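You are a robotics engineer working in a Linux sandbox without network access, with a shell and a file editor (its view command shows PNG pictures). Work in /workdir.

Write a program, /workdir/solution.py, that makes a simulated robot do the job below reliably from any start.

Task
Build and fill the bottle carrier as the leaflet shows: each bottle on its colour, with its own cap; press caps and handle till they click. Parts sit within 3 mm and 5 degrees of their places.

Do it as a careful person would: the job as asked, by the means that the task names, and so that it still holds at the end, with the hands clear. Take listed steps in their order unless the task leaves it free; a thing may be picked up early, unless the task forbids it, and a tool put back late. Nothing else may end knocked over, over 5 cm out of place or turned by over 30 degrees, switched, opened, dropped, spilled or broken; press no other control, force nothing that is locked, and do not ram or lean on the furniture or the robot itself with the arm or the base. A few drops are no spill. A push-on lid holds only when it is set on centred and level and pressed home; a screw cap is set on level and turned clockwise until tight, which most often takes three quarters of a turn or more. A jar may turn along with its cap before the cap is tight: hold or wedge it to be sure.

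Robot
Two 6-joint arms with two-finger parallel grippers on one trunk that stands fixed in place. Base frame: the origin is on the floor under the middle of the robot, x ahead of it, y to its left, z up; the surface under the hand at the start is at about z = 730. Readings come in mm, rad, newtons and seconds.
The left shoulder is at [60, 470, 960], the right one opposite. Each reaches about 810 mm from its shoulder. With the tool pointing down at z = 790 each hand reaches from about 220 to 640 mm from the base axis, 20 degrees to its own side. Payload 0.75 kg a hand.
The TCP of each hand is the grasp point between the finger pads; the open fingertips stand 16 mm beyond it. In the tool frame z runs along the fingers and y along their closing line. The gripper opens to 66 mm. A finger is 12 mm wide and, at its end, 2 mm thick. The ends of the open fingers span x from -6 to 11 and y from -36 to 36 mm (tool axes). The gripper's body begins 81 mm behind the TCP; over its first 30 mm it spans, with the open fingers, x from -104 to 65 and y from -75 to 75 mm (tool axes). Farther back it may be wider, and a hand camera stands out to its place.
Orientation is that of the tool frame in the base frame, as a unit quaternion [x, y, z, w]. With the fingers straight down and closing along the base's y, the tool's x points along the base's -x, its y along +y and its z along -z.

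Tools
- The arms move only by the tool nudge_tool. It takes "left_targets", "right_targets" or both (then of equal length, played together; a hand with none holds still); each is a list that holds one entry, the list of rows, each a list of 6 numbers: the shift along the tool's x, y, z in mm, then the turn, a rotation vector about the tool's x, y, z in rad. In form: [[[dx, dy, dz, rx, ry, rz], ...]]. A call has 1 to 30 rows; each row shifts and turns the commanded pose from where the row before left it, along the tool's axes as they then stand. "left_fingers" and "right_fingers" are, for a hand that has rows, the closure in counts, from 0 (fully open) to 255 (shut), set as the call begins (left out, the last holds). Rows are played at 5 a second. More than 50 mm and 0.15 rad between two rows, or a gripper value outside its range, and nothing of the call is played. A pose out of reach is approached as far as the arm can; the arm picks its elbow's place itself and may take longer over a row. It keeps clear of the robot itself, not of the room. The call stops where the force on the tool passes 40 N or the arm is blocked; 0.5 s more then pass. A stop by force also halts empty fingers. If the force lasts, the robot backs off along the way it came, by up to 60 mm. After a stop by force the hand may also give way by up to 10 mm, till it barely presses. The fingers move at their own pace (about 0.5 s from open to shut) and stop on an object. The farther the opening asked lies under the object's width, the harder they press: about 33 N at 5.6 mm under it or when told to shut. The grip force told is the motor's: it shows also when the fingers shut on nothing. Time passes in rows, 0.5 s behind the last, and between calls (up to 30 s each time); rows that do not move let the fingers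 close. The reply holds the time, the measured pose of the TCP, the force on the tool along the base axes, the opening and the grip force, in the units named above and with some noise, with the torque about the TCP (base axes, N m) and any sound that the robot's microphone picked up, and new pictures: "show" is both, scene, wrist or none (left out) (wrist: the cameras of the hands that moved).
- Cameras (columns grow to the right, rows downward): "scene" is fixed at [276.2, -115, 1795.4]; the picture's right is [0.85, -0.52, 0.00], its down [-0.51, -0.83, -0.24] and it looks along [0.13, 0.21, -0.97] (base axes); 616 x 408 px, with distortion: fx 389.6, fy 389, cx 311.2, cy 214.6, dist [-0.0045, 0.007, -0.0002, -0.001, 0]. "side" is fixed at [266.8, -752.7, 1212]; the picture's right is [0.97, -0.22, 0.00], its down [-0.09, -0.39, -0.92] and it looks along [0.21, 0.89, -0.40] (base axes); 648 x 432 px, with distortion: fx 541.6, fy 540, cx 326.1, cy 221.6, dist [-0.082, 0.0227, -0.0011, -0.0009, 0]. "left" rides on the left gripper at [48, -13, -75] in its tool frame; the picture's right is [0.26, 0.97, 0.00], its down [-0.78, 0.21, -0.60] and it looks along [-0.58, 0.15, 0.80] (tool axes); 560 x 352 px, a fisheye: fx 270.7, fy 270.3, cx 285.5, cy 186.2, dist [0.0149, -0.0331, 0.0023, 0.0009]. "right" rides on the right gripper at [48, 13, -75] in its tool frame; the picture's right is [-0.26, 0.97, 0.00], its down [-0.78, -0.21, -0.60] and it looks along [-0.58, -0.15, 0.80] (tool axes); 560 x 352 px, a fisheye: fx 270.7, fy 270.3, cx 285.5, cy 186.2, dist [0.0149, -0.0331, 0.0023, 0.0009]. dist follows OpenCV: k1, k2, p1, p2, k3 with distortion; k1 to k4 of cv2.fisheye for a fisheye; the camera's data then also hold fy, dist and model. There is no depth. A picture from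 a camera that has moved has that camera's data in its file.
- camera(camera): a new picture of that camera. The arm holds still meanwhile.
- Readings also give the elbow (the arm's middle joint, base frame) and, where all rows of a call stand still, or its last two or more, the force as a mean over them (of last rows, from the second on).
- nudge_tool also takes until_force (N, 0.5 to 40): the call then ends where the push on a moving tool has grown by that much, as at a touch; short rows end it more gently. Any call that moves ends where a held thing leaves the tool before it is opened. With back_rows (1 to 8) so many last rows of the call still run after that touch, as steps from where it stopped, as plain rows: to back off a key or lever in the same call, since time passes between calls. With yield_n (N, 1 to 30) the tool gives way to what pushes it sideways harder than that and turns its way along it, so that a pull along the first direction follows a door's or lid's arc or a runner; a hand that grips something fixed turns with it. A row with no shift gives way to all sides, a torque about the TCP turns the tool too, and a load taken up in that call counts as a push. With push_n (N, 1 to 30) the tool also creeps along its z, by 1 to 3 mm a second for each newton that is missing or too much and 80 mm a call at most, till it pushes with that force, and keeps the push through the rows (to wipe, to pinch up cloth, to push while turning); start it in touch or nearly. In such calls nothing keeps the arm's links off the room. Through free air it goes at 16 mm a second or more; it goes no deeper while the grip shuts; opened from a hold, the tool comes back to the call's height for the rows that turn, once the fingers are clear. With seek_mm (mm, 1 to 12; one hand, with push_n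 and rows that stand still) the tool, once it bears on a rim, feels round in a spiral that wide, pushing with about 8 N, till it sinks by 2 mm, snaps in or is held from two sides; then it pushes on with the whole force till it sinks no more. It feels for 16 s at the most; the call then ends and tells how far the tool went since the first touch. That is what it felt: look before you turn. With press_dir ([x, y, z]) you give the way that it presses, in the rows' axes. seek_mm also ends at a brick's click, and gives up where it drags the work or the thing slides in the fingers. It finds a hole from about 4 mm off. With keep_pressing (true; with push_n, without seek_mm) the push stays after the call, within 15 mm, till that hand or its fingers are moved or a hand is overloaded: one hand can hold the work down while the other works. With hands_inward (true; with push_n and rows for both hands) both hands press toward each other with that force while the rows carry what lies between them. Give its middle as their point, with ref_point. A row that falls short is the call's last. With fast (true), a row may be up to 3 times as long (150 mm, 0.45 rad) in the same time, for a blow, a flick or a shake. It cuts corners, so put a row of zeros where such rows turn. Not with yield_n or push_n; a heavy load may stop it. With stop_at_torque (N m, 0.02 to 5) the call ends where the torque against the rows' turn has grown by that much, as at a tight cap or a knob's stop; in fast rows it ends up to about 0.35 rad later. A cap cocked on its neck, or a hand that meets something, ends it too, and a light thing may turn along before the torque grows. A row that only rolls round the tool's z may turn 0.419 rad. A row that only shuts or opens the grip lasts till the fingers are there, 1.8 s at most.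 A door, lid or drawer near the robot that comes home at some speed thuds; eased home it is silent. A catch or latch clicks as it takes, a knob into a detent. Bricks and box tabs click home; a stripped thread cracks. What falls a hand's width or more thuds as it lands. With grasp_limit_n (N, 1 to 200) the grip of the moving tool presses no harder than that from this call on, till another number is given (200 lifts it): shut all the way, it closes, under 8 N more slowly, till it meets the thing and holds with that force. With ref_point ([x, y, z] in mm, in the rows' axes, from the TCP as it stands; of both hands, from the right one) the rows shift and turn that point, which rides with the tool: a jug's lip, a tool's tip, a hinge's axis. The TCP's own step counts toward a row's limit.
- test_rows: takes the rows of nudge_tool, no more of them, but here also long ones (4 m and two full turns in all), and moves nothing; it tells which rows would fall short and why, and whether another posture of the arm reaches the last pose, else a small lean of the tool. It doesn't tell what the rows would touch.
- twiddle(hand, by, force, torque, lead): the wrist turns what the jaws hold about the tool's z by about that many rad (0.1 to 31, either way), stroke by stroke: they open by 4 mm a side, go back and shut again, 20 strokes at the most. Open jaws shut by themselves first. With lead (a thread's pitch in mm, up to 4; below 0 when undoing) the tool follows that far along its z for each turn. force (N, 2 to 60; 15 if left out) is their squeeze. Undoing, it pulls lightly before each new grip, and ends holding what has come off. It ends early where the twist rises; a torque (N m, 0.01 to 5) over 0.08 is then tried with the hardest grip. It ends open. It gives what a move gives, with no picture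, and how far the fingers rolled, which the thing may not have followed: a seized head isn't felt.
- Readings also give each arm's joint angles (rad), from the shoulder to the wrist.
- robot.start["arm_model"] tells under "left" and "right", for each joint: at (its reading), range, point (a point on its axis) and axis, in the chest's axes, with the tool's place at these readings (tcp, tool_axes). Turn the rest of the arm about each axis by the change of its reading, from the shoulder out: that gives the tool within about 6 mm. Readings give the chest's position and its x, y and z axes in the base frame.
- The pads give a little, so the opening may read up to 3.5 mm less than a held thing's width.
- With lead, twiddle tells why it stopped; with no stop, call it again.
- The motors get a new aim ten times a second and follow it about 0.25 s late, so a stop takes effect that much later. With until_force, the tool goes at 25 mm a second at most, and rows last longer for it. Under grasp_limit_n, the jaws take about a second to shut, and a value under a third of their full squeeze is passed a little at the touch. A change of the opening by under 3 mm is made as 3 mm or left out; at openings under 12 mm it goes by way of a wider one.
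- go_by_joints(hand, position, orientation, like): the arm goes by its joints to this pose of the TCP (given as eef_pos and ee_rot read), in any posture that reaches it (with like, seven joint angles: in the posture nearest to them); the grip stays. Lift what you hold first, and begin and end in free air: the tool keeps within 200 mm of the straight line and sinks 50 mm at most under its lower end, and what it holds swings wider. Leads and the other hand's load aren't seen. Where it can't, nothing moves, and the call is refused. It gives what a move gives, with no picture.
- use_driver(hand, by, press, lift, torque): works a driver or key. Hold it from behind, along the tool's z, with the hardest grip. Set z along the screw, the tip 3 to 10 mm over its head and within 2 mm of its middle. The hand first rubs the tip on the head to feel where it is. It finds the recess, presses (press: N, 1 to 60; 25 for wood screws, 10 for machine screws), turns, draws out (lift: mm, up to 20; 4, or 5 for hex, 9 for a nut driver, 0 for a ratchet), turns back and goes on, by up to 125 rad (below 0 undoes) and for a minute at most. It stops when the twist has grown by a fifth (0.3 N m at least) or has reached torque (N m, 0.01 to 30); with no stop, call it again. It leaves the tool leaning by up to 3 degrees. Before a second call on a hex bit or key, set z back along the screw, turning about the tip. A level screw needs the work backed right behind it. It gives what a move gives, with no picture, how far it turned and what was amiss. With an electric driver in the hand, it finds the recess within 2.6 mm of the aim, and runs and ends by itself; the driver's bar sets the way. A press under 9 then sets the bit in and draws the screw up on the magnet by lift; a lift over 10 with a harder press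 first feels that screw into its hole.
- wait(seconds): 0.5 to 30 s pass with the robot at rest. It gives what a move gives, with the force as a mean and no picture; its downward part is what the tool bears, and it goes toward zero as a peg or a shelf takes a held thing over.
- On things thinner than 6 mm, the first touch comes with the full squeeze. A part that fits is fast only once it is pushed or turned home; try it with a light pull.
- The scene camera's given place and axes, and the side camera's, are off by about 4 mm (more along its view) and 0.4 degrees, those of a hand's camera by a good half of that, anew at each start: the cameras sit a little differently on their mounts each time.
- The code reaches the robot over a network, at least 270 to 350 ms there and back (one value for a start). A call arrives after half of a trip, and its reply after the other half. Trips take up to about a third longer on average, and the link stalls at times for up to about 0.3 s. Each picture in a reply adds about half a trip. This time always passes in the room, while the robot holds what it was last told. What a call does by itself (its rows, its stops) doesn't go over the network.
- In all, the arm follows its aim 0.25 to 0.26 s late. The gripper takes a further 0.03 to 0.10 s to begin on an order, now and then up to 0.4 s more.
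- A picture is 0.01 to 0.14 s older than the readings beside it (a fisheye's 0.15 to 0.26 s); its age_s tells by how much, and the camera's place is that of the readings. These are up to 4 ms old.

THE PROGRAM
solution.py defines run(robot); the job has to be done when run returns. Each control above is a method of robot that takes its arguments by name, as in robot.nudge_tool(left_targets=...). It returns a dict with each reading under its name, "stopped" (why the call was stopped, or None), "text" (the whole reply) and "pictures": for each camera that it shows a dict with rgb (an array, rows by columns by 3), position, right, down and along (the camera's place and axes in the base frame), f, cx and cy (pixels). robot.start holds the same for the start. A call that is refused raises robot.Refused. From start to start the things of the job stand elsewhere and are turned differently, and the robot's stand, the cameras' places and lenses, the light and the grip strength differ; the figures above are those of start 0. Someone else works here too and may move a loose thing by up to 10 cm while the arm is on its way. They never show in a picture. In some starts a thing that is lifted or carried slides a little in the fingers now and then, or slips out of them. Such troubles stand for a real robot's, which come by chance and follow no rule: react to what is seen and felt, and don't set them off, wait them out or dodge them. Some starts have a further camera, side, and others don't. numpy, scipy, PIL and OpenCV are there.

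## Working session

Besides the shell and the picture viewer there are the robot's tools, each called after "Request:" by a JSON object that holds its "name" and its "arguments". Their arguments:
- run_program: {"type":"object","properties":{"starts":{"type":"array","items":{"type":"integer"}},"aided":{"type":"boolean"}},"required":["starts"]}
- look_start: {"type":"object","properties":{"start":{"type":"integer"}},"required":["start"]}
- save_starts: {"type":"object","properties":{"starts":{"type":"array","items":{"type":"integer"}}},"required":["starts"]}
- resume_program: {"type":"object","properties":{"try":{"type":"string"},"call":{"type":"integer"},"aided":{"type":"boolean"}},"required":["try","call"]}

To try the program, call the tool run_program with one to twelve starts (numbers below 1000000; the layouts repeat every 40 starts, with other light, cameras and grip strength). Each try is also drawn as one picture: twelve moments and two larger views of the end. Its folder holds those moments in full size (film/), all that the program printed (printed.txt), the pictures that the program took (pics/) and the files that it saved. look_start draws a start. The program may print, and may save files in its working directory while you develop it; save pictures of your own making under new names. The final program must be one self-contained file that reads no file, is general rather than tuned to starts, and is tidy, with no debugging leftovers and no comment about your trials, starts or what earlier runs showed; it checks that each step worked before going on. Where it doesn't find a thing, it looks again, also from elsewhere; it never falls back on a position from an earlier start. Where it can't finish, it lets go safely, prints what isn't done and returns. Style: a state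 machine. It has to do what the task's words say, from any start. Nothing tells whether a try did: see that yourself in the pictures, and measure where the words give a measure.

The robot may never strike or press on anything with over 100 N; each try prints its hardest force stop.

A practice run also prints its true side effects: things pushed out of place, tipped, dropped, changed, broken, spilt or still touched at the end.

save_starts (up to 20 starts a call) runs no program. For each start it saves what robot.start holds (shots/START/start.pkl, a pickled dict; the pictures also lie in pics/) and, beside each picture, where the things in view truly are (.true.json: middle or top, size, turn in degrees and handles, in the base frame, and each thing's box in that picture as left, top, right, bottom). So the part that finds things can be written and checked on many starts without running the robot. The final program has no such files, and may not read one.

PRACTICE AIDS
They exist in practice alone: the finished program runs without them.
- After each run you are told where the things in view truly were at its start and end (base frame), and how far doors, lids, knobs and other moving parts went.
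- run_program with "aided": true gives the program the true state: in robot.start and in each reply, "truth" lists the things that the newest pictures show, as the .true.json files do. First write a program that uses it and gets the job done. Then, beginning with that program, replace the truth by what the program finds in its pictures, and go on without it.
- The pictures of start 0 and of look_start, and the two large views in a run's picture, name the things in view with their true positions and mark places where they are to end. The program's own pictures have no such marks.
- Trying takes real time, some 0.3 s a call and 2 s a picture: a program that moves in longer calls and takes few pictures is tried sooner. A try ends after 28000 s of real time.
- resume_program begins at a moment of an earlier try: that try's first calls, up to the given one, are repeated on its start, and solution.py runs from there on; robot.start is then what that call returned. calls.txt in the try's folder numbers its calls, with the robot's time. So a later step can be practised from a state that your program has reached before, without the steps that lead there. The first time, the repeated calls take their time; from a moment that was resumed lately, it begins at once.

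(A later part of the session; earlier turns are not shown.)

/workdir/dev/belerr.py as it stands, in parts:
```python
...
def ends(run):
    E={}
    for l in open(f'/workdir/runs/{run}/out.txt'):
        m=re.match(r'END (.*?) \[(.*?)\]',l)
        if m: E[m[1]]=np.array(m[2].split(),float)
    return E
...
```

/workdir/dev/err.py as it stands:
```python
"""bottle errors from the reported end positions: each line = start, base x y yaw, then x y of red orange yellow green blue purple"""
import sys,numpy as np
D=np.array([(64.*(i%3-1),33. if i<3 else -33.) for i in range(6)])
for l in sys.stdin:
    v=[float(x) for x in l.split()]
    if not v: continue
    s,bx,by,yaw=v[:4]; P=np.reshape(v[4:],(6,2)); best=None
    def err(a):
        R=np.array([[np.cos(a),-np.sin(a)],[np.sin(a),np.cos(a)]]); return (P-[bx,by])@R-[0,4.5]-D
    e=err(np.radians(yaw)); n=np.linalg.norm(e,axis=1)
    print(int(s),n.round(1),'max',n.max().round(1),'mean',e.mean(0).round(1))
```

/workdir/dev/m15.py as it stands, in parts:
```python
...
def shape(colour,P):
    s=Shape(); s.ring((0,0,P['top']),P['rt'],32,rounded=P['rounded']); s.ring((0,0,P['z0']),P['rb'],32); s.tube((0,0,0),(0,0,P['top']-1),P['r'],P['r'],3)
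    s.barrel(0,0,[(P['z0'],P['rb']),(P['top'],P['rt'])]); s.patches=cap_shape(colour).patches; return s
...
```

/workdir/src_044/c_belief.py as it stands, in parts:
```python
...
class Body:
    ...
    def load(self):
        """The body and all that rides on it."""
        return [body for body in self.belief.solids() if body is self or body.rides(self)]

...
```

Request:
{"name": "run_program", "arguments": {"starts": [100,101,103,104,105,106,107,108,109,110,111,112]}}

```text
start 100: the program ran to its end; ended at 1382 s after 753 calls; force stops 0; side effects: none; picture: runs/045_start100/film.png
truly, at the start (base frame, mm): plywood carrier base middle [538.0, 132.0, 755.0], turned 176.0 degrees; long divider middle [569.0, -185.0, 766.0], turned -90.0 degrees; short divider middle [514.0, -141.0, 766.0], turned -90.0 degrees; short divider middle [459.0, -141.0, 766.0], turned -90.0 degrees; picnic name plate middle [484.0, -264.0, 765.0], turned -90.0 degrees; red juice bottle middle [584.0, 394.0, 789.0], turned -87.0 degrees; orange juice bottle middle [657.0, 474.0, 789.0], turned -87.0 degrees; yellow juice bottle middle [587.0, 318.0, 789.0], turned -87.0 degrees; green juice bottle middle [664.0, 322.0, 789.0], turned -87.0 degrees; blue juice bottle middle [580.0, 470.0, 789.0], turned -87.0 degrees; purple juice bottle middle [661.0, 398.0, 789.0], turned -87.0 degrees; red juice cap middle [526.0, 303.0, 744.0], turned -87.0 degrees; orange juice cap middle [331.0, 291.0, 738.0], turned 53.0 degrees; yellow juice cap middle [519.0, 443.0, 744.0], turned -87.0 degrees; green juice cap middle [470.0, 477.0, 744.0], turned -87.0 degrees; blue juice cap middle [523.0, 373.0, 744.0], turned -87.0 degrees
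truly, at the end (base frame, mm): plywood carrier base middle [306.0, 24.0, 755.0], turned 91.0 degrees; long divider middle [302.0, 24.0, 767.0], turned -89.0 degrees; short divider middle [302.0, -9.0, 767.0], turned -179.0 degrees; short divider middle [302.0, 55.0, 767.0], turned -179.0 degrees; picnic name plate middle [376.0, 24.0, 771.0], turned 91.0 degrees; red juice bottle middle [269.0, -40.0, 790.0], turned -134.0 degrees; orange juice bottle middle [269.0, 22.0, 790.0], turned -147.0 degrees; yellow juice bottle middle [267.0, 86.0, 790.0], turned -101.0 degrees; green juice bottle middle [335.0, -39.0, 790.0], turned -138.0 degrees; blue juice bottle middle [335.0, 23.0, 790.0], turned -132.0 degrees; purple juice bottle middle [334.0, 88.0, 790.0], turned 138.0 degrees; red juice cap middle [269.0, -40.0, 842.0], turned -102.0 degrees; orange juice cap middle [269.0, 22.0, 842.0], turned 23.0 degrees; yellow juice cap middle [267.0, 86.0, 842.0], turned -153.0 degrees; green juice cap middle [335.0, -39.0, 842.0], turned 156.0 degrees; blue juice cap middle [335.0, 23.0, 842.0], turned -133.0 degrees
The carrier is built and filled.

start 101: the program ran to its end; ended at 1264 s after 713 calls; force stops 0; side effects: none; picture: runs/045_start101/film.png
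truly, at the start (base frame, mm): plywood carrier base middle [550.0, 7.0, 755.0], turned -89.0 degrees; long divider middle [569.0, -291.0, 766.0], turned -97.0 degrees; short divider middle [520.0, -239.0, 766.0], turned -97.0 degrees; short divider middle [466.0, -232.0, 766.0], turned -97.0 degrees; picnic name plate middle [475.0, -357.0, 765.0], turned -97.0 degrees; red juice bottle middle [588.0, 285.0, 789.0], turned -96.0 degrees; orange juice bottle middle [672.0, 353.0, 789.0], turned -96.0 degrees; yellow juice bottle middle [580.0, 209.0, 789.0], turned -96.0 degrees; green juice bottle middle [657.0, 202.0, 789.0], turned -96.0 degrees; blue juice bottle middle [595.0, 361.0, 789.0], turned -96.0 degrees; purple juice bottle middle [664.0, 278.0, 789.0], turned -96.0 degrees; red juice cap middle [517.0, 203.0, 744.0], turned -96.0 degrees; orange juice cap middle [330.0, 287.0, 738.0], turned 110.0 degrees; yellow juice cap middle [531.0, 343.0, 744.0], turned -96.0 degrees; green juice cap middle [477.0, 333.0, 744.0], turned 67.0 degrees; blue juice cap middle [524.0, 273.0, 744.0], turned -96.0 degrees
truly, at the end (base frame, mm): plywood carrier base middle [308.0, 29.0, 755.0], turned -87.0 degrees; long divider middle [313.0, 29.0, 767.0], turned -87.0 degrees; short divider middle [311.0, 61.0, 767.0], turned -176.0 degrees; short divider middle [314.0, -4.0, 767.0], turned -177.0 degrees; picnic name plate middle [239.0, 24.0, 771.0], turned -87.0 degrees; red juice bottle middle [343.0, 94.0, 790.0], turned -122.0 degrees; orange juice bottle middle [345.0, 31.0, 790.0], turned -153.0 degrees; yellow juice bottle middle [349.0, -34.0, 790.0], turned -122.0 degrees; green juice bottle middle [276.0, 91.0, 790.0], turned -122.0 degrees;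 blue juice bottle middle [279.0, 25.0, 790.0], turned -138.0 degrees; purple juice bottle middle [284.0, -38.0, 790.0], turned -152.0 degrees; red juice cap middle [343.0, 94.0, 842.0], turned -77.0 degrees; orange juice cap middle [345.0, 31.0, 842.0], turned 84.0 degrees; yellow juice cap middle [349.0, -34.0, 842.0], turned -142.0 degrees; green juice cap middle [276.0, 91.0, 842.0], turned 25.0 degrees; blue juice cap middle [279.0, 25.0, 842.0], turned -138.0 degrees
grasp: the yellow cap is not as it was seen
The carrier is built and filled.

start 103: the program ran to its end; ended at 1205 s after 672 calls; force stops 0; side effects: none; picture: runs/045_start103/film.png
truly, at the start (base frame, mm): plywood carrier base middle [497.0, 48.0, 755.0], turned -159.0 degrees; long divider middle [535.0, -243.0, 766.0], turned -97.0 degrees; short divider middle [486.0, -192.0, 766.0], turned -97.0 degrees; short divider middle [431.0, -186.0, 766.0], turned -97.0 degrees; picnic name plate middle [441.0, -311.0, 765.0], turned -97.0 degrees; red juice bottle middle [525.0, 325.0, 789.0], turned -90.0 degrees; orange juice bottle middle [602.0, 401.0, 789.0], turned -90.0 degrees; yellow juice bottle middle [525.0, 249.0, 789.0], turned -90.0 degrees; green juice bottle middle [602.0, 249.0, 789.0], turned -90.0 degrees; blue juice bottle middle [525.0, 401.0, 789.0], turned -90.0 degrees; purple juice bottle middle [602.0, 325.0, 789.0], turned -90.0 degrees; red juice cap middle [463.0, 237.0, 744.0], turned -90.0 degrees; orange juice cap middle [306.0, 311.0, 738.0], turned 7.0 degrees; yellow juice cap middle [428.0, 401.0, 744.0], turned 22.0 degrees; green juice cap middle [382.0, 475.0, 738.0], turned 100.0 degrees; blue juice cap middle [463.0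, 307.0, 744.0], turned -90.0 degrees
truly, at the end (base frame, mm): plywood carrier base middle [310.0, 28.0, 755.0], turned -92.0 degrees; long divider middle [314.0, 28.0, 767.0], turned -92.0 degrees; short divider middle [315.0, 60.0, 767.0], turned 178.0 degrees; short divider middle [313.0, -5.0, 767.0], turned 178.0 degrees; picnic name plate middle [240.0, 30.0, 771.0], turned -92.0 degrees; red juice bottle middle [350.0, 90.0, 790.0], turned -121.0 degrees; orange juice bottle middle [348.0, 27.0, 790.0], turned -121.0 degrees; yellow juice bottle middle [346.0, -37.0, 790.0], turned -92.0 degrees; green juice bottle middle [284.0, 93.0, 790.0], turned -136.0 degrees; blue juice bottle middle [281.0, 29.0, 790.0], turned -122.0 degrees; purple juice bottle middle [279.0, -36.0, 790.0], turned -151.0 degrees; red juice cap middle [350.0, 90.0, 842.0], turned -61.0 degrees; orange juice cap middle [348.0, 27.0, 842.0], turned -24.0 degrees; yellow juice cap middle [346.0, -37.0, 842.0], turned -102.0 degrees; green juice cap middle [284.0, 93.0, 842.0], turned 69.0 degrees; blue juice cap middle [281.0, 29.0, 842.0], turned -136.0 degrees
The carrier is built and filled.

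start 104: the program ran to its end; ended at 1275 s after 689 calls; force stops 0; side effects: none; picture: runs/045_start104/film.png
truly, at the start (base frame, mm): plywood carrier base middle [463.0, 98.0, 755.0], turned 162.0 degrees; long divider middle [585.0, -189.0, 766.0], turned -93.0 degrees; short divider middle [532.0, -141.0, 766.0], turned -93.0 degrees; short divider middle [477.0, -139.0, 766.0], turned -93.0 degrees; picnic name plate middle [496.0, -263.0, 765.0], turned -93.0 degrees; red juice bottle middle [575.0, 375.0, 789.0], turned -90.0 degrees; orange juice bottle middle [652.0, 451.0, 789.0], turned -90.0 degrees; yellow juice bottle middle [575.0, 299.0, 789.0], turned -90.0 degrees; green juice bottle middle [652.0, 299.0, 789.0], turned -90.0 degrees; blue juice bottle middle [575.0, 451.0, 789.0], turned -90.0 degrees; purple juice bottle middle [652.0, 375.0, 789.0], turned -90.0 degrees; red juice cap middle [513.0, 287.0, 744.0], turned -90.0 degrees; orange juice cap middle [321.0, 320.0, 738.0], turned -124.0 degrees; yellow juice cap middle [513.0, 427.0, 744.0], turned -90.0 degrees; green juice cap middle [424.0, 523.0, 738.0], turned 117.0 degrees; blue juice cap middle [513.0, 357.0, 744.0], turned -90.0 degrees
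truly, at the end (base frame, mm): plywood carrier base middle [314.0, 33.0, 755.0], turned 93.0 degrees; long divider middle [311.0, 33.0, 767.0], turned -87.0 degrees; short divider middle [312.0, 0.0, 767.0], turned -177.0 degrees; short divider middle [309.0, 65.0, 767.0], turned -177.0 degrees; picnic name plate middle [384.0, 38.0, 771.0], turned 93.0 degrees; red juice bottle middle [281.0, -35.0, 790.0], turned -132.0 degrees; orange juice bottle middle [275.0, 31.0, 790.0], turned -148.0 degrees; yellow juice bottle middle [274.0, 95.0, 790.0], turned -100.0 degrees; green juice bottle middle [346.0, -30.0, 790.0], turned -148.0 degrees; blue juice bottle middle [343.0, 34.0, 790.0], turned -147.0 degrees; purple juice bottle middle [338.0, 98.0, 790.0], turned -132.0 degrees; red juice cap middle [281.0, -35.0, 842.0], turned -103.0 degrees; orange juice cap middle [275.0, 31.0, 842.0], turned -152.0 degrees; yellow juice cap middle [274.0, 95.0, 842.0], turned -141.0 degrees; green juice cap middle [346.0, -30.0, 842.0], turned 1.0 degrees; blue juice cap middle [343.0, 34.0, 842.0], turned -136.0 degrees
The carrier is built and filled.

start 105: the program ran to its end; ended at 1388 s after 742 calls; force stops 0; side effects: none; picture: runs/045_start105/film.png
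truly, at the start (base frame, mm): plywood carrier base middle [486.0, -3.0, 755.0], turned 160.0 degrees; long divider middle [532.0, -268.0, 766.0], turned -90.0 degrees; short divider middle [477.0, -223.0, 766.0], turned -90.0 degrees; short divider middle [422.0, -222.0, 766.0], turned -90.0 degrees; picnic name plate middle [446.0, -345.0, 765.0], turned -90.0 degrees; red juice bottle middle [525.0, 275.0, 789.0], turned -90.0 degrees; orange juice bottle middle [602.0, 351.0, 789.0], turned -90.0 degrees; yellow juice bottle middle [525.0, 199.0, 789.0], turned -90.0 degrees; green juice bottle middle [602.0, 199.0, 789.0], turned -90.0 degrees; blue juice bottle middle [525.0, 351.0, 789.0], turned -90.0 degrees; purple juice bottle middle [602.0, 275.0, 789.0], turned -90.0 degrees; red juice cap middle [463.0, 187.0, 744.0], turned -90.0 degrees; orange juice cap middle [405.0, 195.0, 744.0], turned -157.0 degrees; yellow juice cap middle [463.0, 327.0, 744.0], turned -90.0 degrees; green juice cap middle [415.0, 363.0, 744.0], turned -90.0 degrees; blue juice cap middle [463.0, 257.0, 744.0], turned -90.0 degrees
truly, at the end (base frame, mm): plywood carrier base middle [313.0, 25.0, 755.0], turned 93.0 degrees; long divider middle [309.0, 25.0, 767.0], turned -87.0 degrees; short divider middle [310.0, -8.0, 767.0], turned -177.0 degrees; short divider middle [307.0, 57.0, 767.0], turned -177.0 degrees; picnic name plate middle [384.0, 28.0, 771.0], turned 93.0 degrees; red juice bottle middle [279.0, -42.0, 790.0], turned -102.0 degrees; orange juice bottle middle [274.0, 24.0, 790.0], turned -132.0 degrees; yellow juice bottle middle [272.0, 87.0, 790.0], turned -102.0 degrees; green juice bottle middle [344.0, -39.0, 790.0], turned -102.0 degrees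; blue juice bottle middle [342.0, 25.0, 790.0], turned -117.0 degrees; purple juice bottle middle [337.0, 90.0, 790.0], turned -132.0 degrees; red juice cap middle [279.0, -42.0, 842.0], turned -102.0 degrees; orange juice cap middle [274.0, 24.0, 842.0], turned -165.0 degrees; yellow juice cap middle [272.0, 87.0, 842.0], turned -133.0 degrees; green juice cap middle [344.0, -39.0, 842.0], turned -43.0 degrees; blue juice cap middle [342.0, 25.0, 842.0], turned -117.0 degrees
grasp: the orange cap is not as it was seen
The carrier is built and filled.

start 106: the program ran to its end; ended at 1429 s after 790 calls; force stops 0; side effects: none; picture: runs/045_start106/film.png
truly, at the start (base frame, mm): plywood carrier base middle [566.0, 88.0, 755.0], turned 0.0 degrees; long divider middle [575.0, -183.0, 766.0], turned -106.0 degrees; short divider middle [535.0, -125.0, 766.0], turned -106.0 degrees; short divider middle [482.0, -109.0, 766.0], turned -106.0 degrees; picnic name plate middle [472.0, -234.0, 765.0], turned -106.0 degrees; red juice bottle middle [579.0, 367.0, 789.0], turned -90.0 degrees; orange juice bottle middle [656.0, 443.0, 789.0], turned -90.0 degrees; yellow juice bottle middle [579.0, 291.0, 789.0], turned -90.0 degrees; green juice bottle middle [656.0, 291.0, 789.0], turned -90.0 degrees; blue juice bottle middle [579.0, 443.0, 789.0], turned -90.0 degrees; purple juice bottle middle [656.0, 367.0, 789.0], turned -90.0 degrees; red juice cap middle [443.0, 525.0, 738.0], turned -37.0 degrees; orange juice cap middle [469.0, 314.0, 744.0], turned -90.0 degrees; yellow juice cap middle [517.0, 419.0, 744.0], turned -90.0 degrees; green juice cap middle [469.0, 454.0, 744.0], turned -90.0 degrees; blue juice cap middle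 [517.0, 349.0, 744.0], turned -90.0 degrees
truly, at the end (base frame, mm): plywood carrier base middle [330.0, 26.0, 755.0], turned 90.0 degrees; long divider middle [326.0, 26.0, 767.0], turned -90.0 degrees; short divider middle [326.0, -7.0, 767.0], turned -180.0 degrees; short divider middle [326.0, 58.0, 767.0], turned -180.0 degrees; picnic name plate middle [400.0, 26.0, 771.0], turned 90.0 degrees; red juice bottle middle [295.0, -39.0, 790.0], turned -134.0 degrees; orange juice bottle middle [295.0, 26.0, 790.0], turned -60.0 degrees; yellow juice bottle middle [293.0, 90.0, 790.0], turned -119.0 degrees; green juice bottle middle [361.0, -39.0, 790.0], turned -149.0 degrees; blue juice bottle middle [360.0, 26.0, 790.0], turned -133.0 degrees; purple juice bottle middle [359.0, 89.0, 790.0], turned -133.0 degrees; red juice cap middle [295.0, -39.0, 842.0], turned -157.0 degrees; orange juice cap middle [295.0, 26.0, 842.0], turned -44.0 degrees; yellow juice cap middle [293.0, 90.0, 842.0], turned -149.0 degrees; green juice cap middle [361.0, -39.0, 842.0], turned 150.0 degrees; blue juice cap middle [360.0, 26.0, 842.0], turned -136.0 degrees
grasp: the blue cap is not as it was seen
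The carrier is built and filled.

start 107: the program ran to its end; ended at 1344 s after 719 calls; force stops 0; side effects: none; picture: runs/045_start107/film.png
truly, at the start (base frame, mm): plywood carrier base middle [470.0, -5.0, 755.0], turned -165.0 degrees; long divider middle [526.0, -262.0, 766.0], turned -89.0 degrees; short divider middle [471.0, -217.0, 766.0], turned -89.0 degrees; short divider middle [416.0, -218.0, 766.0], turned -89.0 degrees; picnic name plate middle [442.0, -341.0, 765.0], turned -89.0 degrees; red juice bottle middle [525.0, 275.0, 789.0], turned -90.0 degrees; orange juice bottle middle [602.0, 351.0, 789.0], turned -90.0 degrees; yellow juice bottle middle [525.0, 199.0, 789.0], turned -90.0 degrees; green juice bottle middle [602.0, 199.0, 789.0], turned -90.0 degrees; blue juice bottle middle [525.0, 351.0, 789.0], turned -90.0 degrees; purple juice bottle middle [602.0, 275.0, 789.0], turned -90.0 degrees; red juice cap middle [463.0, 187.0, 744.0], turned -90.0 degrees; orange juice cap middle [414.0, 198.0, 744.0], turned 92.0 degrees; yellow juice cap middle [372.0, 422.0, 738.0], turned 159.0 degrees; green juice cap middle [415.0, 363.0, 744.0], turned -90.0 degrees; blue juice cap middle [463.0, 257.0, 744.0], turned -90.0 degrees
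truly, at the end (base frame, mm): plywood carrier base middle [314.0, 25.0, 755.0], turned -92.0 degrees; long divider middle [319.0, 25.0, 767.0], turned -92.0 degrees; short divider middle [320.0, 57.0, 767.0], turned 178.0 degrees; short divider middle [318.0, -8.0, 767.0], turned 178.0 degrees; picnic name plate middle [243.0, 28.0, 771.0], turned -92.0 degrees; red juice bottle middle [354.0, 88.0, 790.0], turned -123.0 degrees; orange juice bottle middle [352.0, 24.0, 790.0], turned -107.0 degrees; yellow juice bottle middle [350.0, -41.0, 790.0], turned -92.0 degrees; green juice bottle middle [289.0, 91.0, 790.0], turned -92.0 degrees; blue juice bottle middle [285.0, 26.0, 790.0], turned -122.0 degrees; purple juice bottle middle [284.0, -37.0, 790.0], turned -153.0 degrees; red juice cap middle [354.0, 88.0, 842.0], turned -76.0 degrees; orange juice cap middle [352.0, 24.0, 842.0], turned 75.0 degrees; yellow juice cap middle [350.0, -41.0, 842.0], turned 22.0 degrees; green juice cap middle [289.0, 91.0, 842.0], turned -89.0 degrees; blue juice cap middle [285.0, 26.0, 842.0], turned -122.0 degrees
The carrier is built and filled.

start 108: the program ran to its end; ended at 1348 s after 720 calls; force stops 0; side effects: none; picture: runs/045_start108/film.png
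truly, at the start (base frame, mm): plywood carrier base middle [514.0, -5.0, 755.0], turned 7.0 degrees; long divider middle [587.0, -283.0, 766.0], turned -93.0 degrees; short divider middle [535.0, -236.0, 766.0], turned -93.0 degrees; short divider middle [480.0, -233.0, 766.0], turned -93.0 degrees; picnic name plate middle [499.0, -357.0, 765.0], turned -93.0 degrees; red juice bottle middle [575.0, 275.0, 789.0], turned -90.0 degrees; orange juice bottle middle [652.0, 351.0, 789.0], turned -90.0 degrees; yellow juice bottle middle [565.0, 189.0, 789.0], turned -61.0 degrees; green juice bottle middle [652.0, 199.0, 789.0], turned -90.0 degrees; blue juice bottle middle [575.0, 351.0, 789.0], turned -90.0 degrees; purple juice bottle middle [652.0, 275.0, 789.0], turned -90.0 degrees; red juice cap middle [498.0, 190.0, 744.0], turned -1.0 degrees; orange juice cap middle [374.0, 147.0, 738.0], turned -106.0 degrees; yellow juice cap middle [497.0, 428.0, 739.0], turned -90.0 degrees; green juice cap middle [495.0, 335.0, 744.0], turned 8.0 degrees; blue juice cap middle [513.0, 257.0, 744.0], turned -90.0 degrees
truly, at the end (base frame, mm): plywood carrier base middle [313.0, 5.0, 755.0], turned 88.0 degrees; long divider middle [309.0, 5.0, 767.0], turned -92.0 degrees; short divider middle [307.0, -26.0, 767.0], turned 178.0 degrees; short divider middle [310.0, 37.0, 767.0], turned 178.0 degrees; picnic name plate middle [383.0, 3.0, 771.0], turned 88.0 degrees; red juice bottle middle [274.0, -58.0, 790.0], turned -153.0 degrees; orange juice bottle middle [276.0, 7.0, 790.0], turned -136.0 degrees; yellow juice bottle middle [278.0, 69.0, 790.0], turned -79.0 degrees; green juice bottle middle [340.0, -59.0, 790.0], turned -137.0 degrees; blue juice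 bottle middle [342.0, 3.0, 790.0], turned -122.0 degrees; purple juice bottle middle [343.0, 67.0, 790.0], turned -137.0 degrees; red juice cap middle [274.0, -58.0, 842.0], turned -19.0 degrees; orange juice cap middle [276.0, 7.0, 842.0], turned -92.0 degrees; yellow juice cap middle [278.0, 69.0, 842.0], turned -148.0 degrees; green juice cap middle [340.0, -59.0, 842.0], turned -70.0 degrees; blue juice cap middle [342.0, 3.0, 842.0], turned -122.0 degrees
The carrier is built and filled.

start 109: the program ran to its end; ended at 1383 s after 724 calls; force stops 0; side effects: none; picture: runs/045_start109/film.png
truly, at the start (base frame, mm): plywood carrier base middle [558.0, 5.0, 755.0], turned -162.0 degrees; long divider middle [569.0, -284.0, 766.0], turned -92.0 degrees; short divider middle [516.0, -237.0, 766.0], turned -92.0 degrees; short divider middle [461.0, -235.0, 766.0], turned -92.0 degrees; picnic name plate middle [480.0, -359.0, 765.0], turned -92.0 degrees; red juice bottle middle [580.0, 275.0, 789.0], turned -91.0 degrees; orange juice bottle middle [659.0, 349.0, 789.0], turned -91.0 degrees; yellow juice bottle middle [579.0, 199.0, 789.0], turned -91.0 degrees; green juice bottle middle [656.0, 197.0, 789.0], turned -91.0 degrees; blue juice bottle middle [582.0, 351.0, 789.0], turned -91.0 degrees; purple juice bottle middle [657.0, 273.0, 789.0], turned -91.0 degrees; red juice cap middle [517.0, 188.0, 744.0], turned -91.0 degrees; orange juice cap middle [328.0, 202.0, 738.0], turned -177.0 degrees; yellow juice cap middle [520.0, 328.0, 744.0], turned -91.0 degrees; green juice cap middle [473.0, 365.0, 744.0], turned -91.0 degrees; blue juice cap middle [518.0, 258.0, 744.0], turned -91.0 degrees
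truly, at the end (base frame, mm): plywood carrier base middle [303.0, 23.0, 755.0], turned -93.0 degrees; long divider middle [307.0, 23.0, 767.0], turned -93.0 degrees; short divider middle [308.0, 55.0, 767.0], turned 178.0 degrees; short divider middle [306.0, -10.0, 767.0], turned 177.0 degrees; picnic name plate middle [234.0, 27.0, 771.0], turned -93.0 degrees; red juice bottle middle [344.0, 85.0, 790.0], turned -124.0 degrees; orange juice bottle middle [339.0, 20.0, 790.0], turned -124.0 degrees; yellow juice bottle middle [338.0, -44.0, 790.0], turned -94.0 degrees; green juice bottle middle [278.0, 87.0, 790.0], turned -110.0 degrees; blue juice bottle middle [274.0, 23.0, 790.0], turned -139.0 degrees; purple juice bottle middle [270.0, -40.0, 790.0], turned -153.0 degrees; red juice cap middle [344.0, 85.0, 842.0], turned -64.0 degrees; orange juice cap middle [339.0, 20.0, 842.0], turned 164.0 degrees; yellow juice cap middle [338.0, -44.0, 842.0], turned -169.0 degrees; green juice cap middle [278.0, 87.0, 842.0], turned -99.0 degrees; blue juice cap middle [274.0, 23.0, 842.0], turned -124.0 degrees
The carrier is built and filled.

start 110: the program ran to its end; ended at 1409 s after 772 calls; force stops 0; side effects: none; picture: runs/045_start110/film.png
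truly, at the start (base frame, mm): plywood carrier base middle [536.0, -43.0, 755.0], turned 169.0 degrees; long divider middle [530.0, -285.0, 766.0], turned -90.0 degrees; short divider middle [475.0, -240.0, 766.0], turned -90.0 degrees; short divider middle [420.0, -240.0, 766.0], turned -90.0 degrees; picnic name plate middle [445.0, -363.0, 765.0], turned -90.0 degrees; red juice bottle middle [543.0, 277.0, 789.0], turned -90.0 degrees; orange juice bottle middle [619.0, 354.0, 789.0], turned -90.0 degrees; yellow juice bottle middle [544.0, 201.0, 789.0], turned -90.0 degrees; green juice bottle middle [621.0, 202.0, 789.0], turned -90.0 degrees; blue juice bottle middle [542.0, 353.0, 789.0], turned -90.0 degrees; purple juice bottle middle [620.0, 278.0, 789.0], turned -90.0 degrees; red juice cap middle [482.0, 189.0, 744.0], turned -90.0 degrees; orange juice cap middle [347.0, 145.0, 738.0], turned 59.0 degrees; yellow juice cap middle [481.0, 329.0, 744.0], turned -90.0 degrees; green juice cap middle [432.0, 364.0, 744.0], turned -90.0 degrees; blue juice cap middle [481.0, 259.0, 744.0], turned -90.0 degrees
truly, at the end (base frame, mm): plywood carrier base middle [316.0, 0.0, 755.0], turned 91.0 degrees; long divider middle [312.0, -1.0, 767.0], turned -89.0 degrees; short divider middle [312.0, -33.0, 767.0], turned -179.0 degrees; short divider middle [312.0, 32.0, 767.0], turned -180.0 degrees; picnic name plate middle [386.0, 0.0, 771.0], turned 91.0 degrees; red juice bottle middle [280.0, -65.0, 790.0], turned -150.0 degrees; orange juice bottle middle [278.0, -1.0, 790.0], turned -135.0 degrees; yellow juice bottle middle [279.0, 62.0, 790.0], turned -89.0 degrees; green juice bottle middle [346.0, -65.0, 790.0], turned -150.0 degrees; blue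 juice bottle middle [345.0, -2.0, 790.0], turned -119.0 degrees; purple juice bottle middle [344.0, 63.0, 790.0], turned -134.0 degrees; red juice cap middle [280.0, -65.0, 842.0], turned -125.0 degrees; orange juice cap middle [278.0, -1.0, 842.0], turned 89.0 degrees; yellow juice cap middle [279.0, 62.0, 842.0], turned -134.0 degrees; green juice cap middle [346.0, -65.0, 842.0], turned -90.0 degrees; blue juice cap middle [345.0, -2.0, 842.0], turned -133.0 degrees
grasp: the red cap is not as it was seen
The carrier is built and filled.

start 111: the program ran to its end; ended at 1260 s after 692 calls; force stops 0; side effects: none; picture: runs/045_start111/film.png
truly, at the start (base frame, mm): plywood carrier base middle [512.0, 22.0, 755.0], turned 171.0 degrees; long divider middle [521.0, -285.0, 766.0], turned -91.0 degrees; short divider middle [466.0, -239.0, 766.0], turned -91.0 degrees; short divider middle [411.0, -238.0, 766.0], turned -91.0 degrees; picnic name plate middle [434.0, -362.0, 765.0], turned -91.0 degrees; red juice bottle middle [545.0, 294.0, 789.0], turned -88.0 degrees; orange juice bottle middle [620.0, 373.0, 789.0], turned -88.0 degrees; yellow juice bottle middle [548.0, 218.0, 789.0], turned -88.0 degrees; green juice bottle middle [625.0, 221.0, 789.0], turned -88.0 degrees; blue juice bottle middle [543.0, 370.0, 789.0], turned -88.0 degrees; purple juice bottle middle [622.0, 297.0, 789.0], turned -88.0 degrees; red juice cap middle [487.0, 204.0, 744.0], turned -88.0 degrees; orange juice cap middle [300.0, 151.0, 738.0], turned -34.0 degrees; yellow juice cap middle [482.0, 344.0, 744.0], turned -88.0 degrees; green juice cap middle [423.0, 354.0, 744.0], turned -171.0 degrees; blue juice cap middle [484.0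, 274.0, 744.0], turned -88.0 degrees
truly, at the end (base frame, mm): plywood carrier base middle [313.0, -6.0, 755.0], turned 92.0 degrees; long divider middle [309.0, -6.0, 767.0], turned -88.0 degrees; short divider middle [310.0, -38.0, 767.0], turned -178.0 degrees; short divider middle [307.0, 26.0, 767.0], turned -178.0 degrees; picnic name plate middle [383.0, -3.0, 771.0], turned 92.0 degrees; red juice bottle middle [277.0, -71.0, 790.0], turned -147.0 degrees; orange juice bottle middle [276.0, -8.0, 790.0], turned -131.0 degrees; yellow juice bottle middle [275.0, 57.0, 790.0], turned -101.0 degrees; green juice bottle middle [344.0, -68.0, 790.0], turned -147.0 degrees; blue juice bottle middle [342.0, -4.0, 790.0], turned -116.0 degrees; purple juice bottle middle [339.0, 59.0, 790.0], turned 140.0 degrees; red juice cap middle [277.0, -71.0, 842.0], turned -85.0 degrees; orange juice cap middle [276.0, -8.0, 842.0], turned -48.0 degrees; yellow juice cap middle [275.0, 57.0, 842.0], turned -131.0 degrees; green juice cap middle [344.0, -68.0, 842.0], turned 114.0 degrees; blue juice cap middle [342.0, -4.0, 842.0], turned -116.0 degrees
The carrier is built and filled.

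start 112: the program ran to its end; ended at 1458 s after 816 calls; force stops 0; side effects: none; picture: runs/045_start112/film.png
truly, at the start (base frame, mm): plywood carrier base middle [541.0, 59.0, 755.0], turned 84.0 degrees; long divider middle [571.0, -230.0, 766.0], turned -96.0 degrees; short divider middle [521.0, -179.0, 766.0], turned -96.0 degrees; short divider middle [466.0, -173.0, 766.0], turned -96.0 degrees; picnic name plate middle [478.0, -298.0, 765.0], turned -96.0 degrees; red juice bottle middle [575.0, 325.0, 789.0], turned -90.0 degrees; orange juice bottle middle [652.0, 401.0, 789.0], turned -90.0 degrees; yellow juice bottle middle [527.0, 236.0, 789.0], turned 6.0 degrees; green juice bottle middle [652.0, 249.0, 789.0], turned -90.0 degrees; blue juice bottle middle [575.0, 401.0, 789.0], turned -90.0 degrees; purple juice bottle middle [652.0, 325.0, 789.0], turned -90.0 degrees; red juice cap middle [464.0, 353.0, 744.0], turned 88.0 degrees; orange juice cap middle [384.0, 309.0, 738.0], turned -139.0 degrees; yellow juice cap middle [513.0, 377.0, 744.0], turned -90.0 degrees; green juice cap middle [465.0, 413.0, 744.0], turned -90.0 degrees; blue juice cap middle [513.0, 307.0, 744.0], turned -90.0 degrees
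truly, at the end (base frame, mm): plywood carrier base middle [317.0, 31.0, 755.0], turned 93.0 degrees; long divider middle [313.0, 31.0, 767.0], turned -87.0 degrees; short divider middle [315.0, -1.0, 767.0], turned -177.0 degrees; short divider middle [311.0, 62.0, 767.0], turned -177.0 degrees; picnic name plate middle [387.0, 34.0, 771.0], turned 93.0 degrees; red juice bottle middle [283.0, -33.0, 790.0], turned -117.0 degrees; orange juice bottle middle [279.0, 29.0, 790.0], turned -148.0 degrees; yellow juice bottle middle [276.0, 94.0, 790.0], turned -9.0 degrees; green juice bottle middle [350.0, -31.0, 790.0], turned -133.0 degrees; blue juice bottle middle [346.0, 32.0, 790.0], turned -132.0 degrees; purple juice bottle middle [343.0, 95.0, 790.0], turned 137.0 degrees; red juice cap middle [283.0, -33.0, 842.0], turned 46.0 degrees; orange juice cap middle [279.0, 29.0, 842.0], turned -165.0 degrees; yellow juice cap middle [276.0, 94.0, 842.0], turned -133.0 degrees; green juice cap middle [350.0, -31.0, 842.0], turned -87.0 degrees; blue juice cap middle [346.0, 32.0, 842.0], turned -133.0 degrees
The carrier is built and filled.
```

```bash
cd /workdir; cat > /tmp/t045.txt <<EOF
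100 306 24 91 269 -40 269 22 267 86 335 -39 335 23 334 88
101 308 29 -87 343 94 345 31 349 -34 276 91 279 25 284 -38
103 310 28 -92 350 90 348 27 346 -37 284 93 281 29 279 -36
104 314 33 93 281 -35 275 31 274 95 346 -30 343 34 338 98
105 313 25 93 279 -42 274 24 272 87 344 -39 342 25 337 90
106 330 26 90 295 -39 295 26 293 90 361 -39 360 26 359 89
107 314 25 -92 354 88 352 24 350 -41 289 91 285 26 284 -37
108 313 5 88 274 -58 276 7 278 69 340 -59 342 3 343 67
109 303 23 -93 344 85 339 20 338 -44 278 87 274 23 270 -40
110 316 0 91 280 -65 278 -1 279 62 346 -65 345 -2 344 63
111 313 -6 92 277 -71 276 -8 275 57 344 -68 342 -4 339 59
112 317 31 93 283 -33 279 29 276 94 350 -31 346 32 343 95
EOF
python3 dev/err.py < /tmp/t045.txt; ls runs/045_start100; head -5 runs/045_start100/calls.txt; ls runs/045_start100/film; for d in runs/045_start*; do echo $d $(grep -c -i 'snap' $d/calls.txt); done
```

```text
100 [0.9 1.4 1.4 0.8 1.6 0.8] max 1.6 mean [-0.6  0. ]
101 [1.3 0.5 1.1 0.5 2.6 1.9] max 2.6 mean [1.1 0.1]
103 [0.7 0.6 0.8 0.3 0.5 1.1] max 1.1 mean [0.2 0.2]
104 [2.4 1.6 0.8 0.6 0.7 1.2] max 2.4 mean [-0.6  0. ]
105 [1.1 1.8 0.2 1.8 1.6 1.2] max 1.8 mean [-0.6  0.5]
106 [2.7 2.5 0.5 2.7 1.5 1.1] max 2.7 mean [-0.5 -1.7]
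107 [0.5 0.6 1.1 1.6 0.5 1.2] max 1.6 mean [-0.3  0.5]
108 [0.8 0.8 1.3 1.2 1.1 1.2] max 1.3 mean [-0.3 -0.3]
109 [0.2 1.8 1.4 1.4 1.6 1.3] max 1.8 mean [ 0.9 -0.3]
110 [0.5 0.6 2.1 1.6 2.5 1.6] max 2.5 mean [-1.3 -0.5]
111 [0.8 0.8 1.7 1.  1.1 0.3] max 1.7 mean [ 0.3 -0.3]
112 [1.9 0.6 1.1 1.3 0.7 1.7] max 1.9 mean [ 0.2 -0.3]
calls.txt
film
film.png
pics
printed.txt
solution.py
1 1.1 s go_by_joints
2 2.2 s nudge_tool
3 5.5 s nudge_tool
4 6.8 s nudge_tool
5 7.2 s camera
00_0s.png
01_44s.png
02_103s.png
03_160s.png
04_228s.png
05_322s.png
06_494s.png
07_681s.png
08_848s.png
09_991s.png
10_1230s.png
11_1382s.png
runs/045_start100 0
runs/045_start101 0
runs/045_start103 0
runs/045_start104 0
runs/045_start105 0
runs/045_start106 0
runs/045_start107 0
runs/045_start108 0
runs/045_start109 0
runs/045_start110 0
runs/045_start111 0
runs/045_start112 0
```

View /workdir/runs/045_start106/film.png

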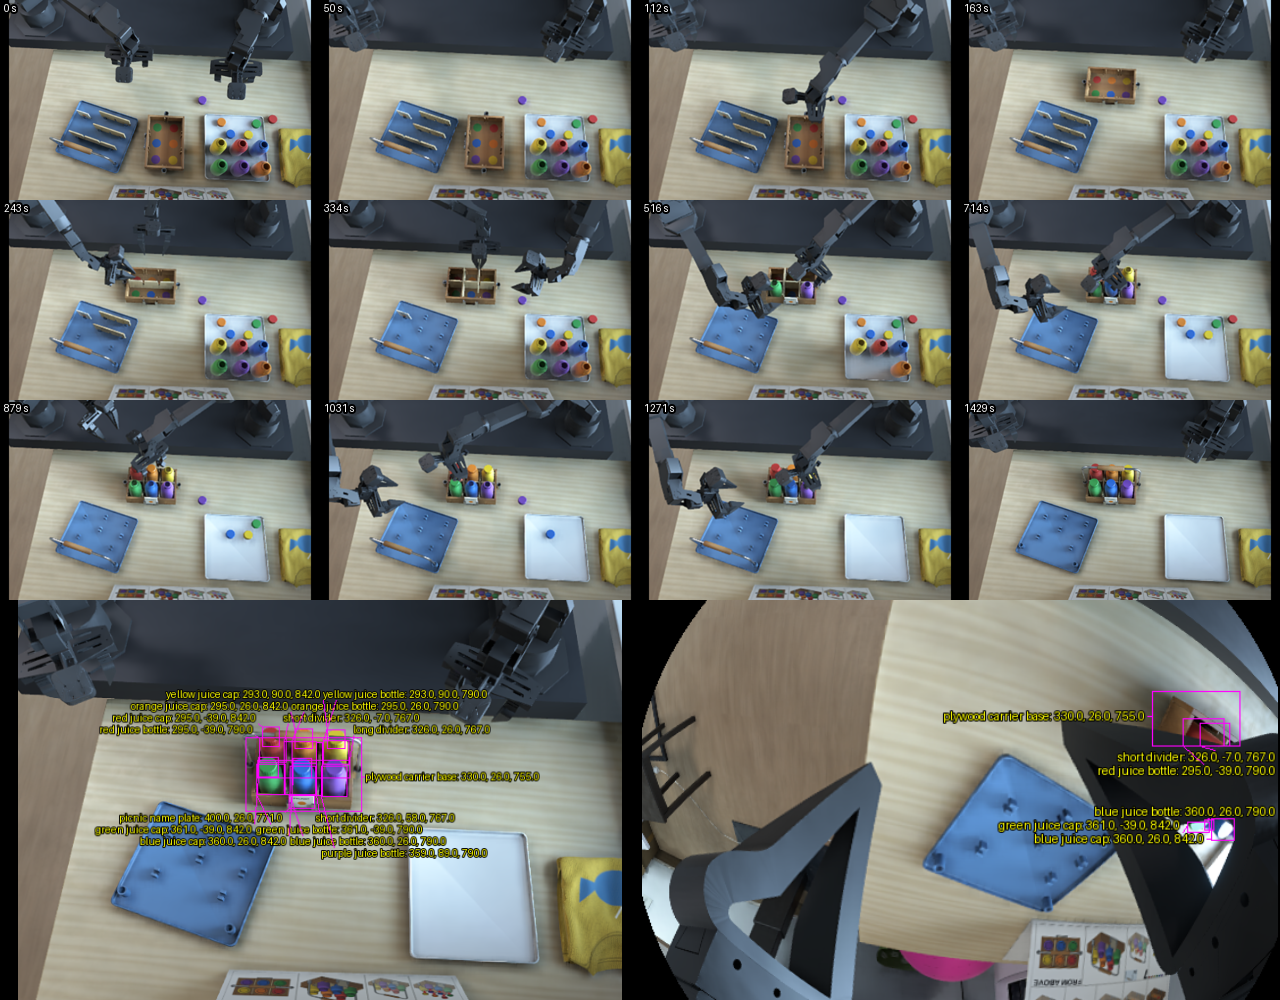

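```bash
cd /workdir; cat > dev/ends.py <<'EOF'
import sys,glob,cv2,numpy as np
tiles=[]
for d in sorted(glob.glob(f'runs/{sys.argv[1]}_start*')):
    im=cv2.imread(sorted(glob.glob(d+'/film/*.png'))[-1])
    hsv=cv2.cvtColor(im,cv2.COLOR_BGR2HSV)
    m=(hsv[...,0]>125)&(hsv[...,0]<140)&(hsv[...,1]>90)&(hsv[...,2]>70)|(hsv[...,0]>60)&(hsv[...,0]<78)&(hsv[...,1]>110)&(hsv[...,2]>70)
    m[:int(im.shape[0]*.2)]=0; m[int(im.shape[0]*.6):]=0; m[:,:int(im.shape[1]*.3)]=0; m[:,int(im.shape[1]*.7):]=0
    y,x=[int(np.mean(v)) for v in np.nonzero(m)]
    t=cv2.resize(im[y-65:y+55,x-80:x+80],None,fx=2.4,fy=2.4,interpolation=cv2.INTER_CUBIC)
    cv2.putText(t,d.split('start')[1],(5,20),0,0.7,(0,255,255),2); tiles.append(t)
while len(tiles)%4: tiles.append(0*tiles[0])
cv2.imwrite('/tmp/ends.png',np.vstack([np.hstack(tiles[i:i+4]) for i in range(0,len(tiles),4)]))
EOF
python3 dev/ends.py 045
```

```text
(no output)
```

View /tmp/ends.png

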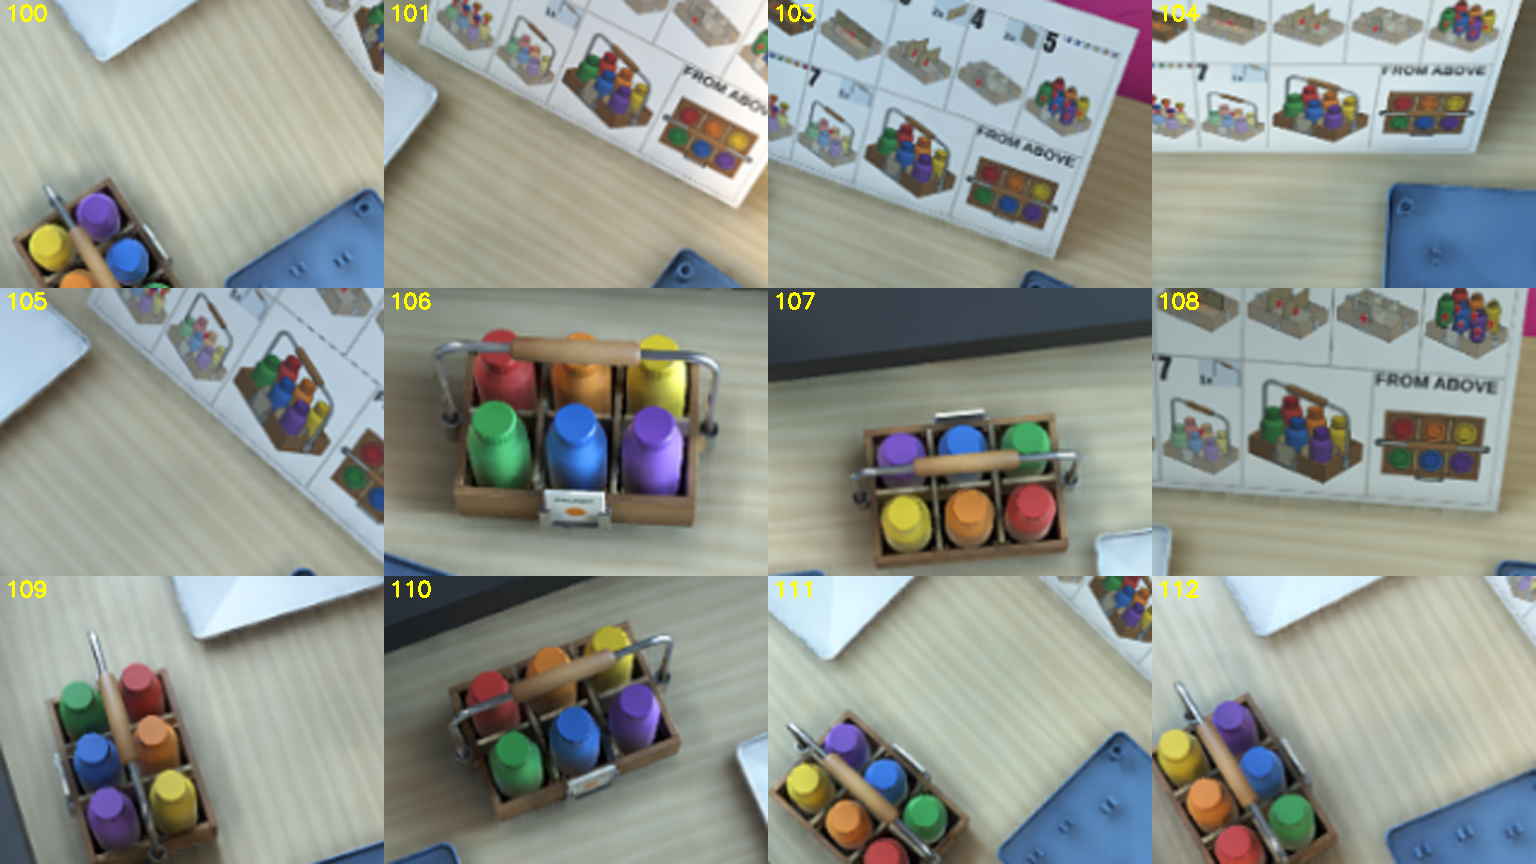

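```bash
cd /workdir; ls runs/045_start100/pics | head -5; cat runs/045_start100/pics/000_scene.json | head -c 700; cat > dev/ends.py <<'EOF'
import sys,glob,json,cv2,numpy as np
T={l.split()[0]:[float(x) for x in l.split()[1:3]] for l in open(sys.argv[2]) if l.strip()}
tiles=[]
for s,(bx,by) in T.items():
    d=f'runs/{sys.argv[1]}_start{s}'
    im=cv2.imread(sorted(glob.glob(d+'/film/*.png'))[-1]); c=json.load(open(d+'/pics/000_scene.json'))
    p=np.array([bx,by,810.])-c['position']; z=p@c['along']
    x,y=int(c['cx']+c['f']*(p@c['right'])/z)+100,int(c['cy']+c['f']*(p@c['down'])/z)+100
    im=cv2.copyMakeBorder(im,100,100,100,100,0)
    t=cv2.resize(im[y-66:y+66,x-80:x+80],None,fx=2.4,fy=2.4,interpolation=cv2.INTER_CUBIC)
    cv2.putText(t,s,(5,20),0,0.7,(0,255,255),2); tiles.append(t)
while len(tiles)%4: tiles.append(0*tiles[0])
cv2.imwrite('/tmp/ends.png',np.vstack([np.hstack(tiles[i:i+4]) for i in range(0,len(tiles),4)]))
EOF
python3 dev/ends.py 045 /tmp/t045.txt
```

```text
000_left.json
000_left.png
000_right.json
000_right.png
000_scene.json
{"position": [306.1, -71.8, 1812.4], "right": [0.8432, -0.5376, 0.0], "down": [-0.5288, -0.8294, -0.1801], "along": [0.0968, 0.1519, -0.9836], "f": 358.6, "cx": 311.2, "cy": 214.6, "fy": 358.0, "dist": [-0.0045, 0.007, -0.0002, -0.001, 0], "model": "radial", "age_s": 0.048}
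```

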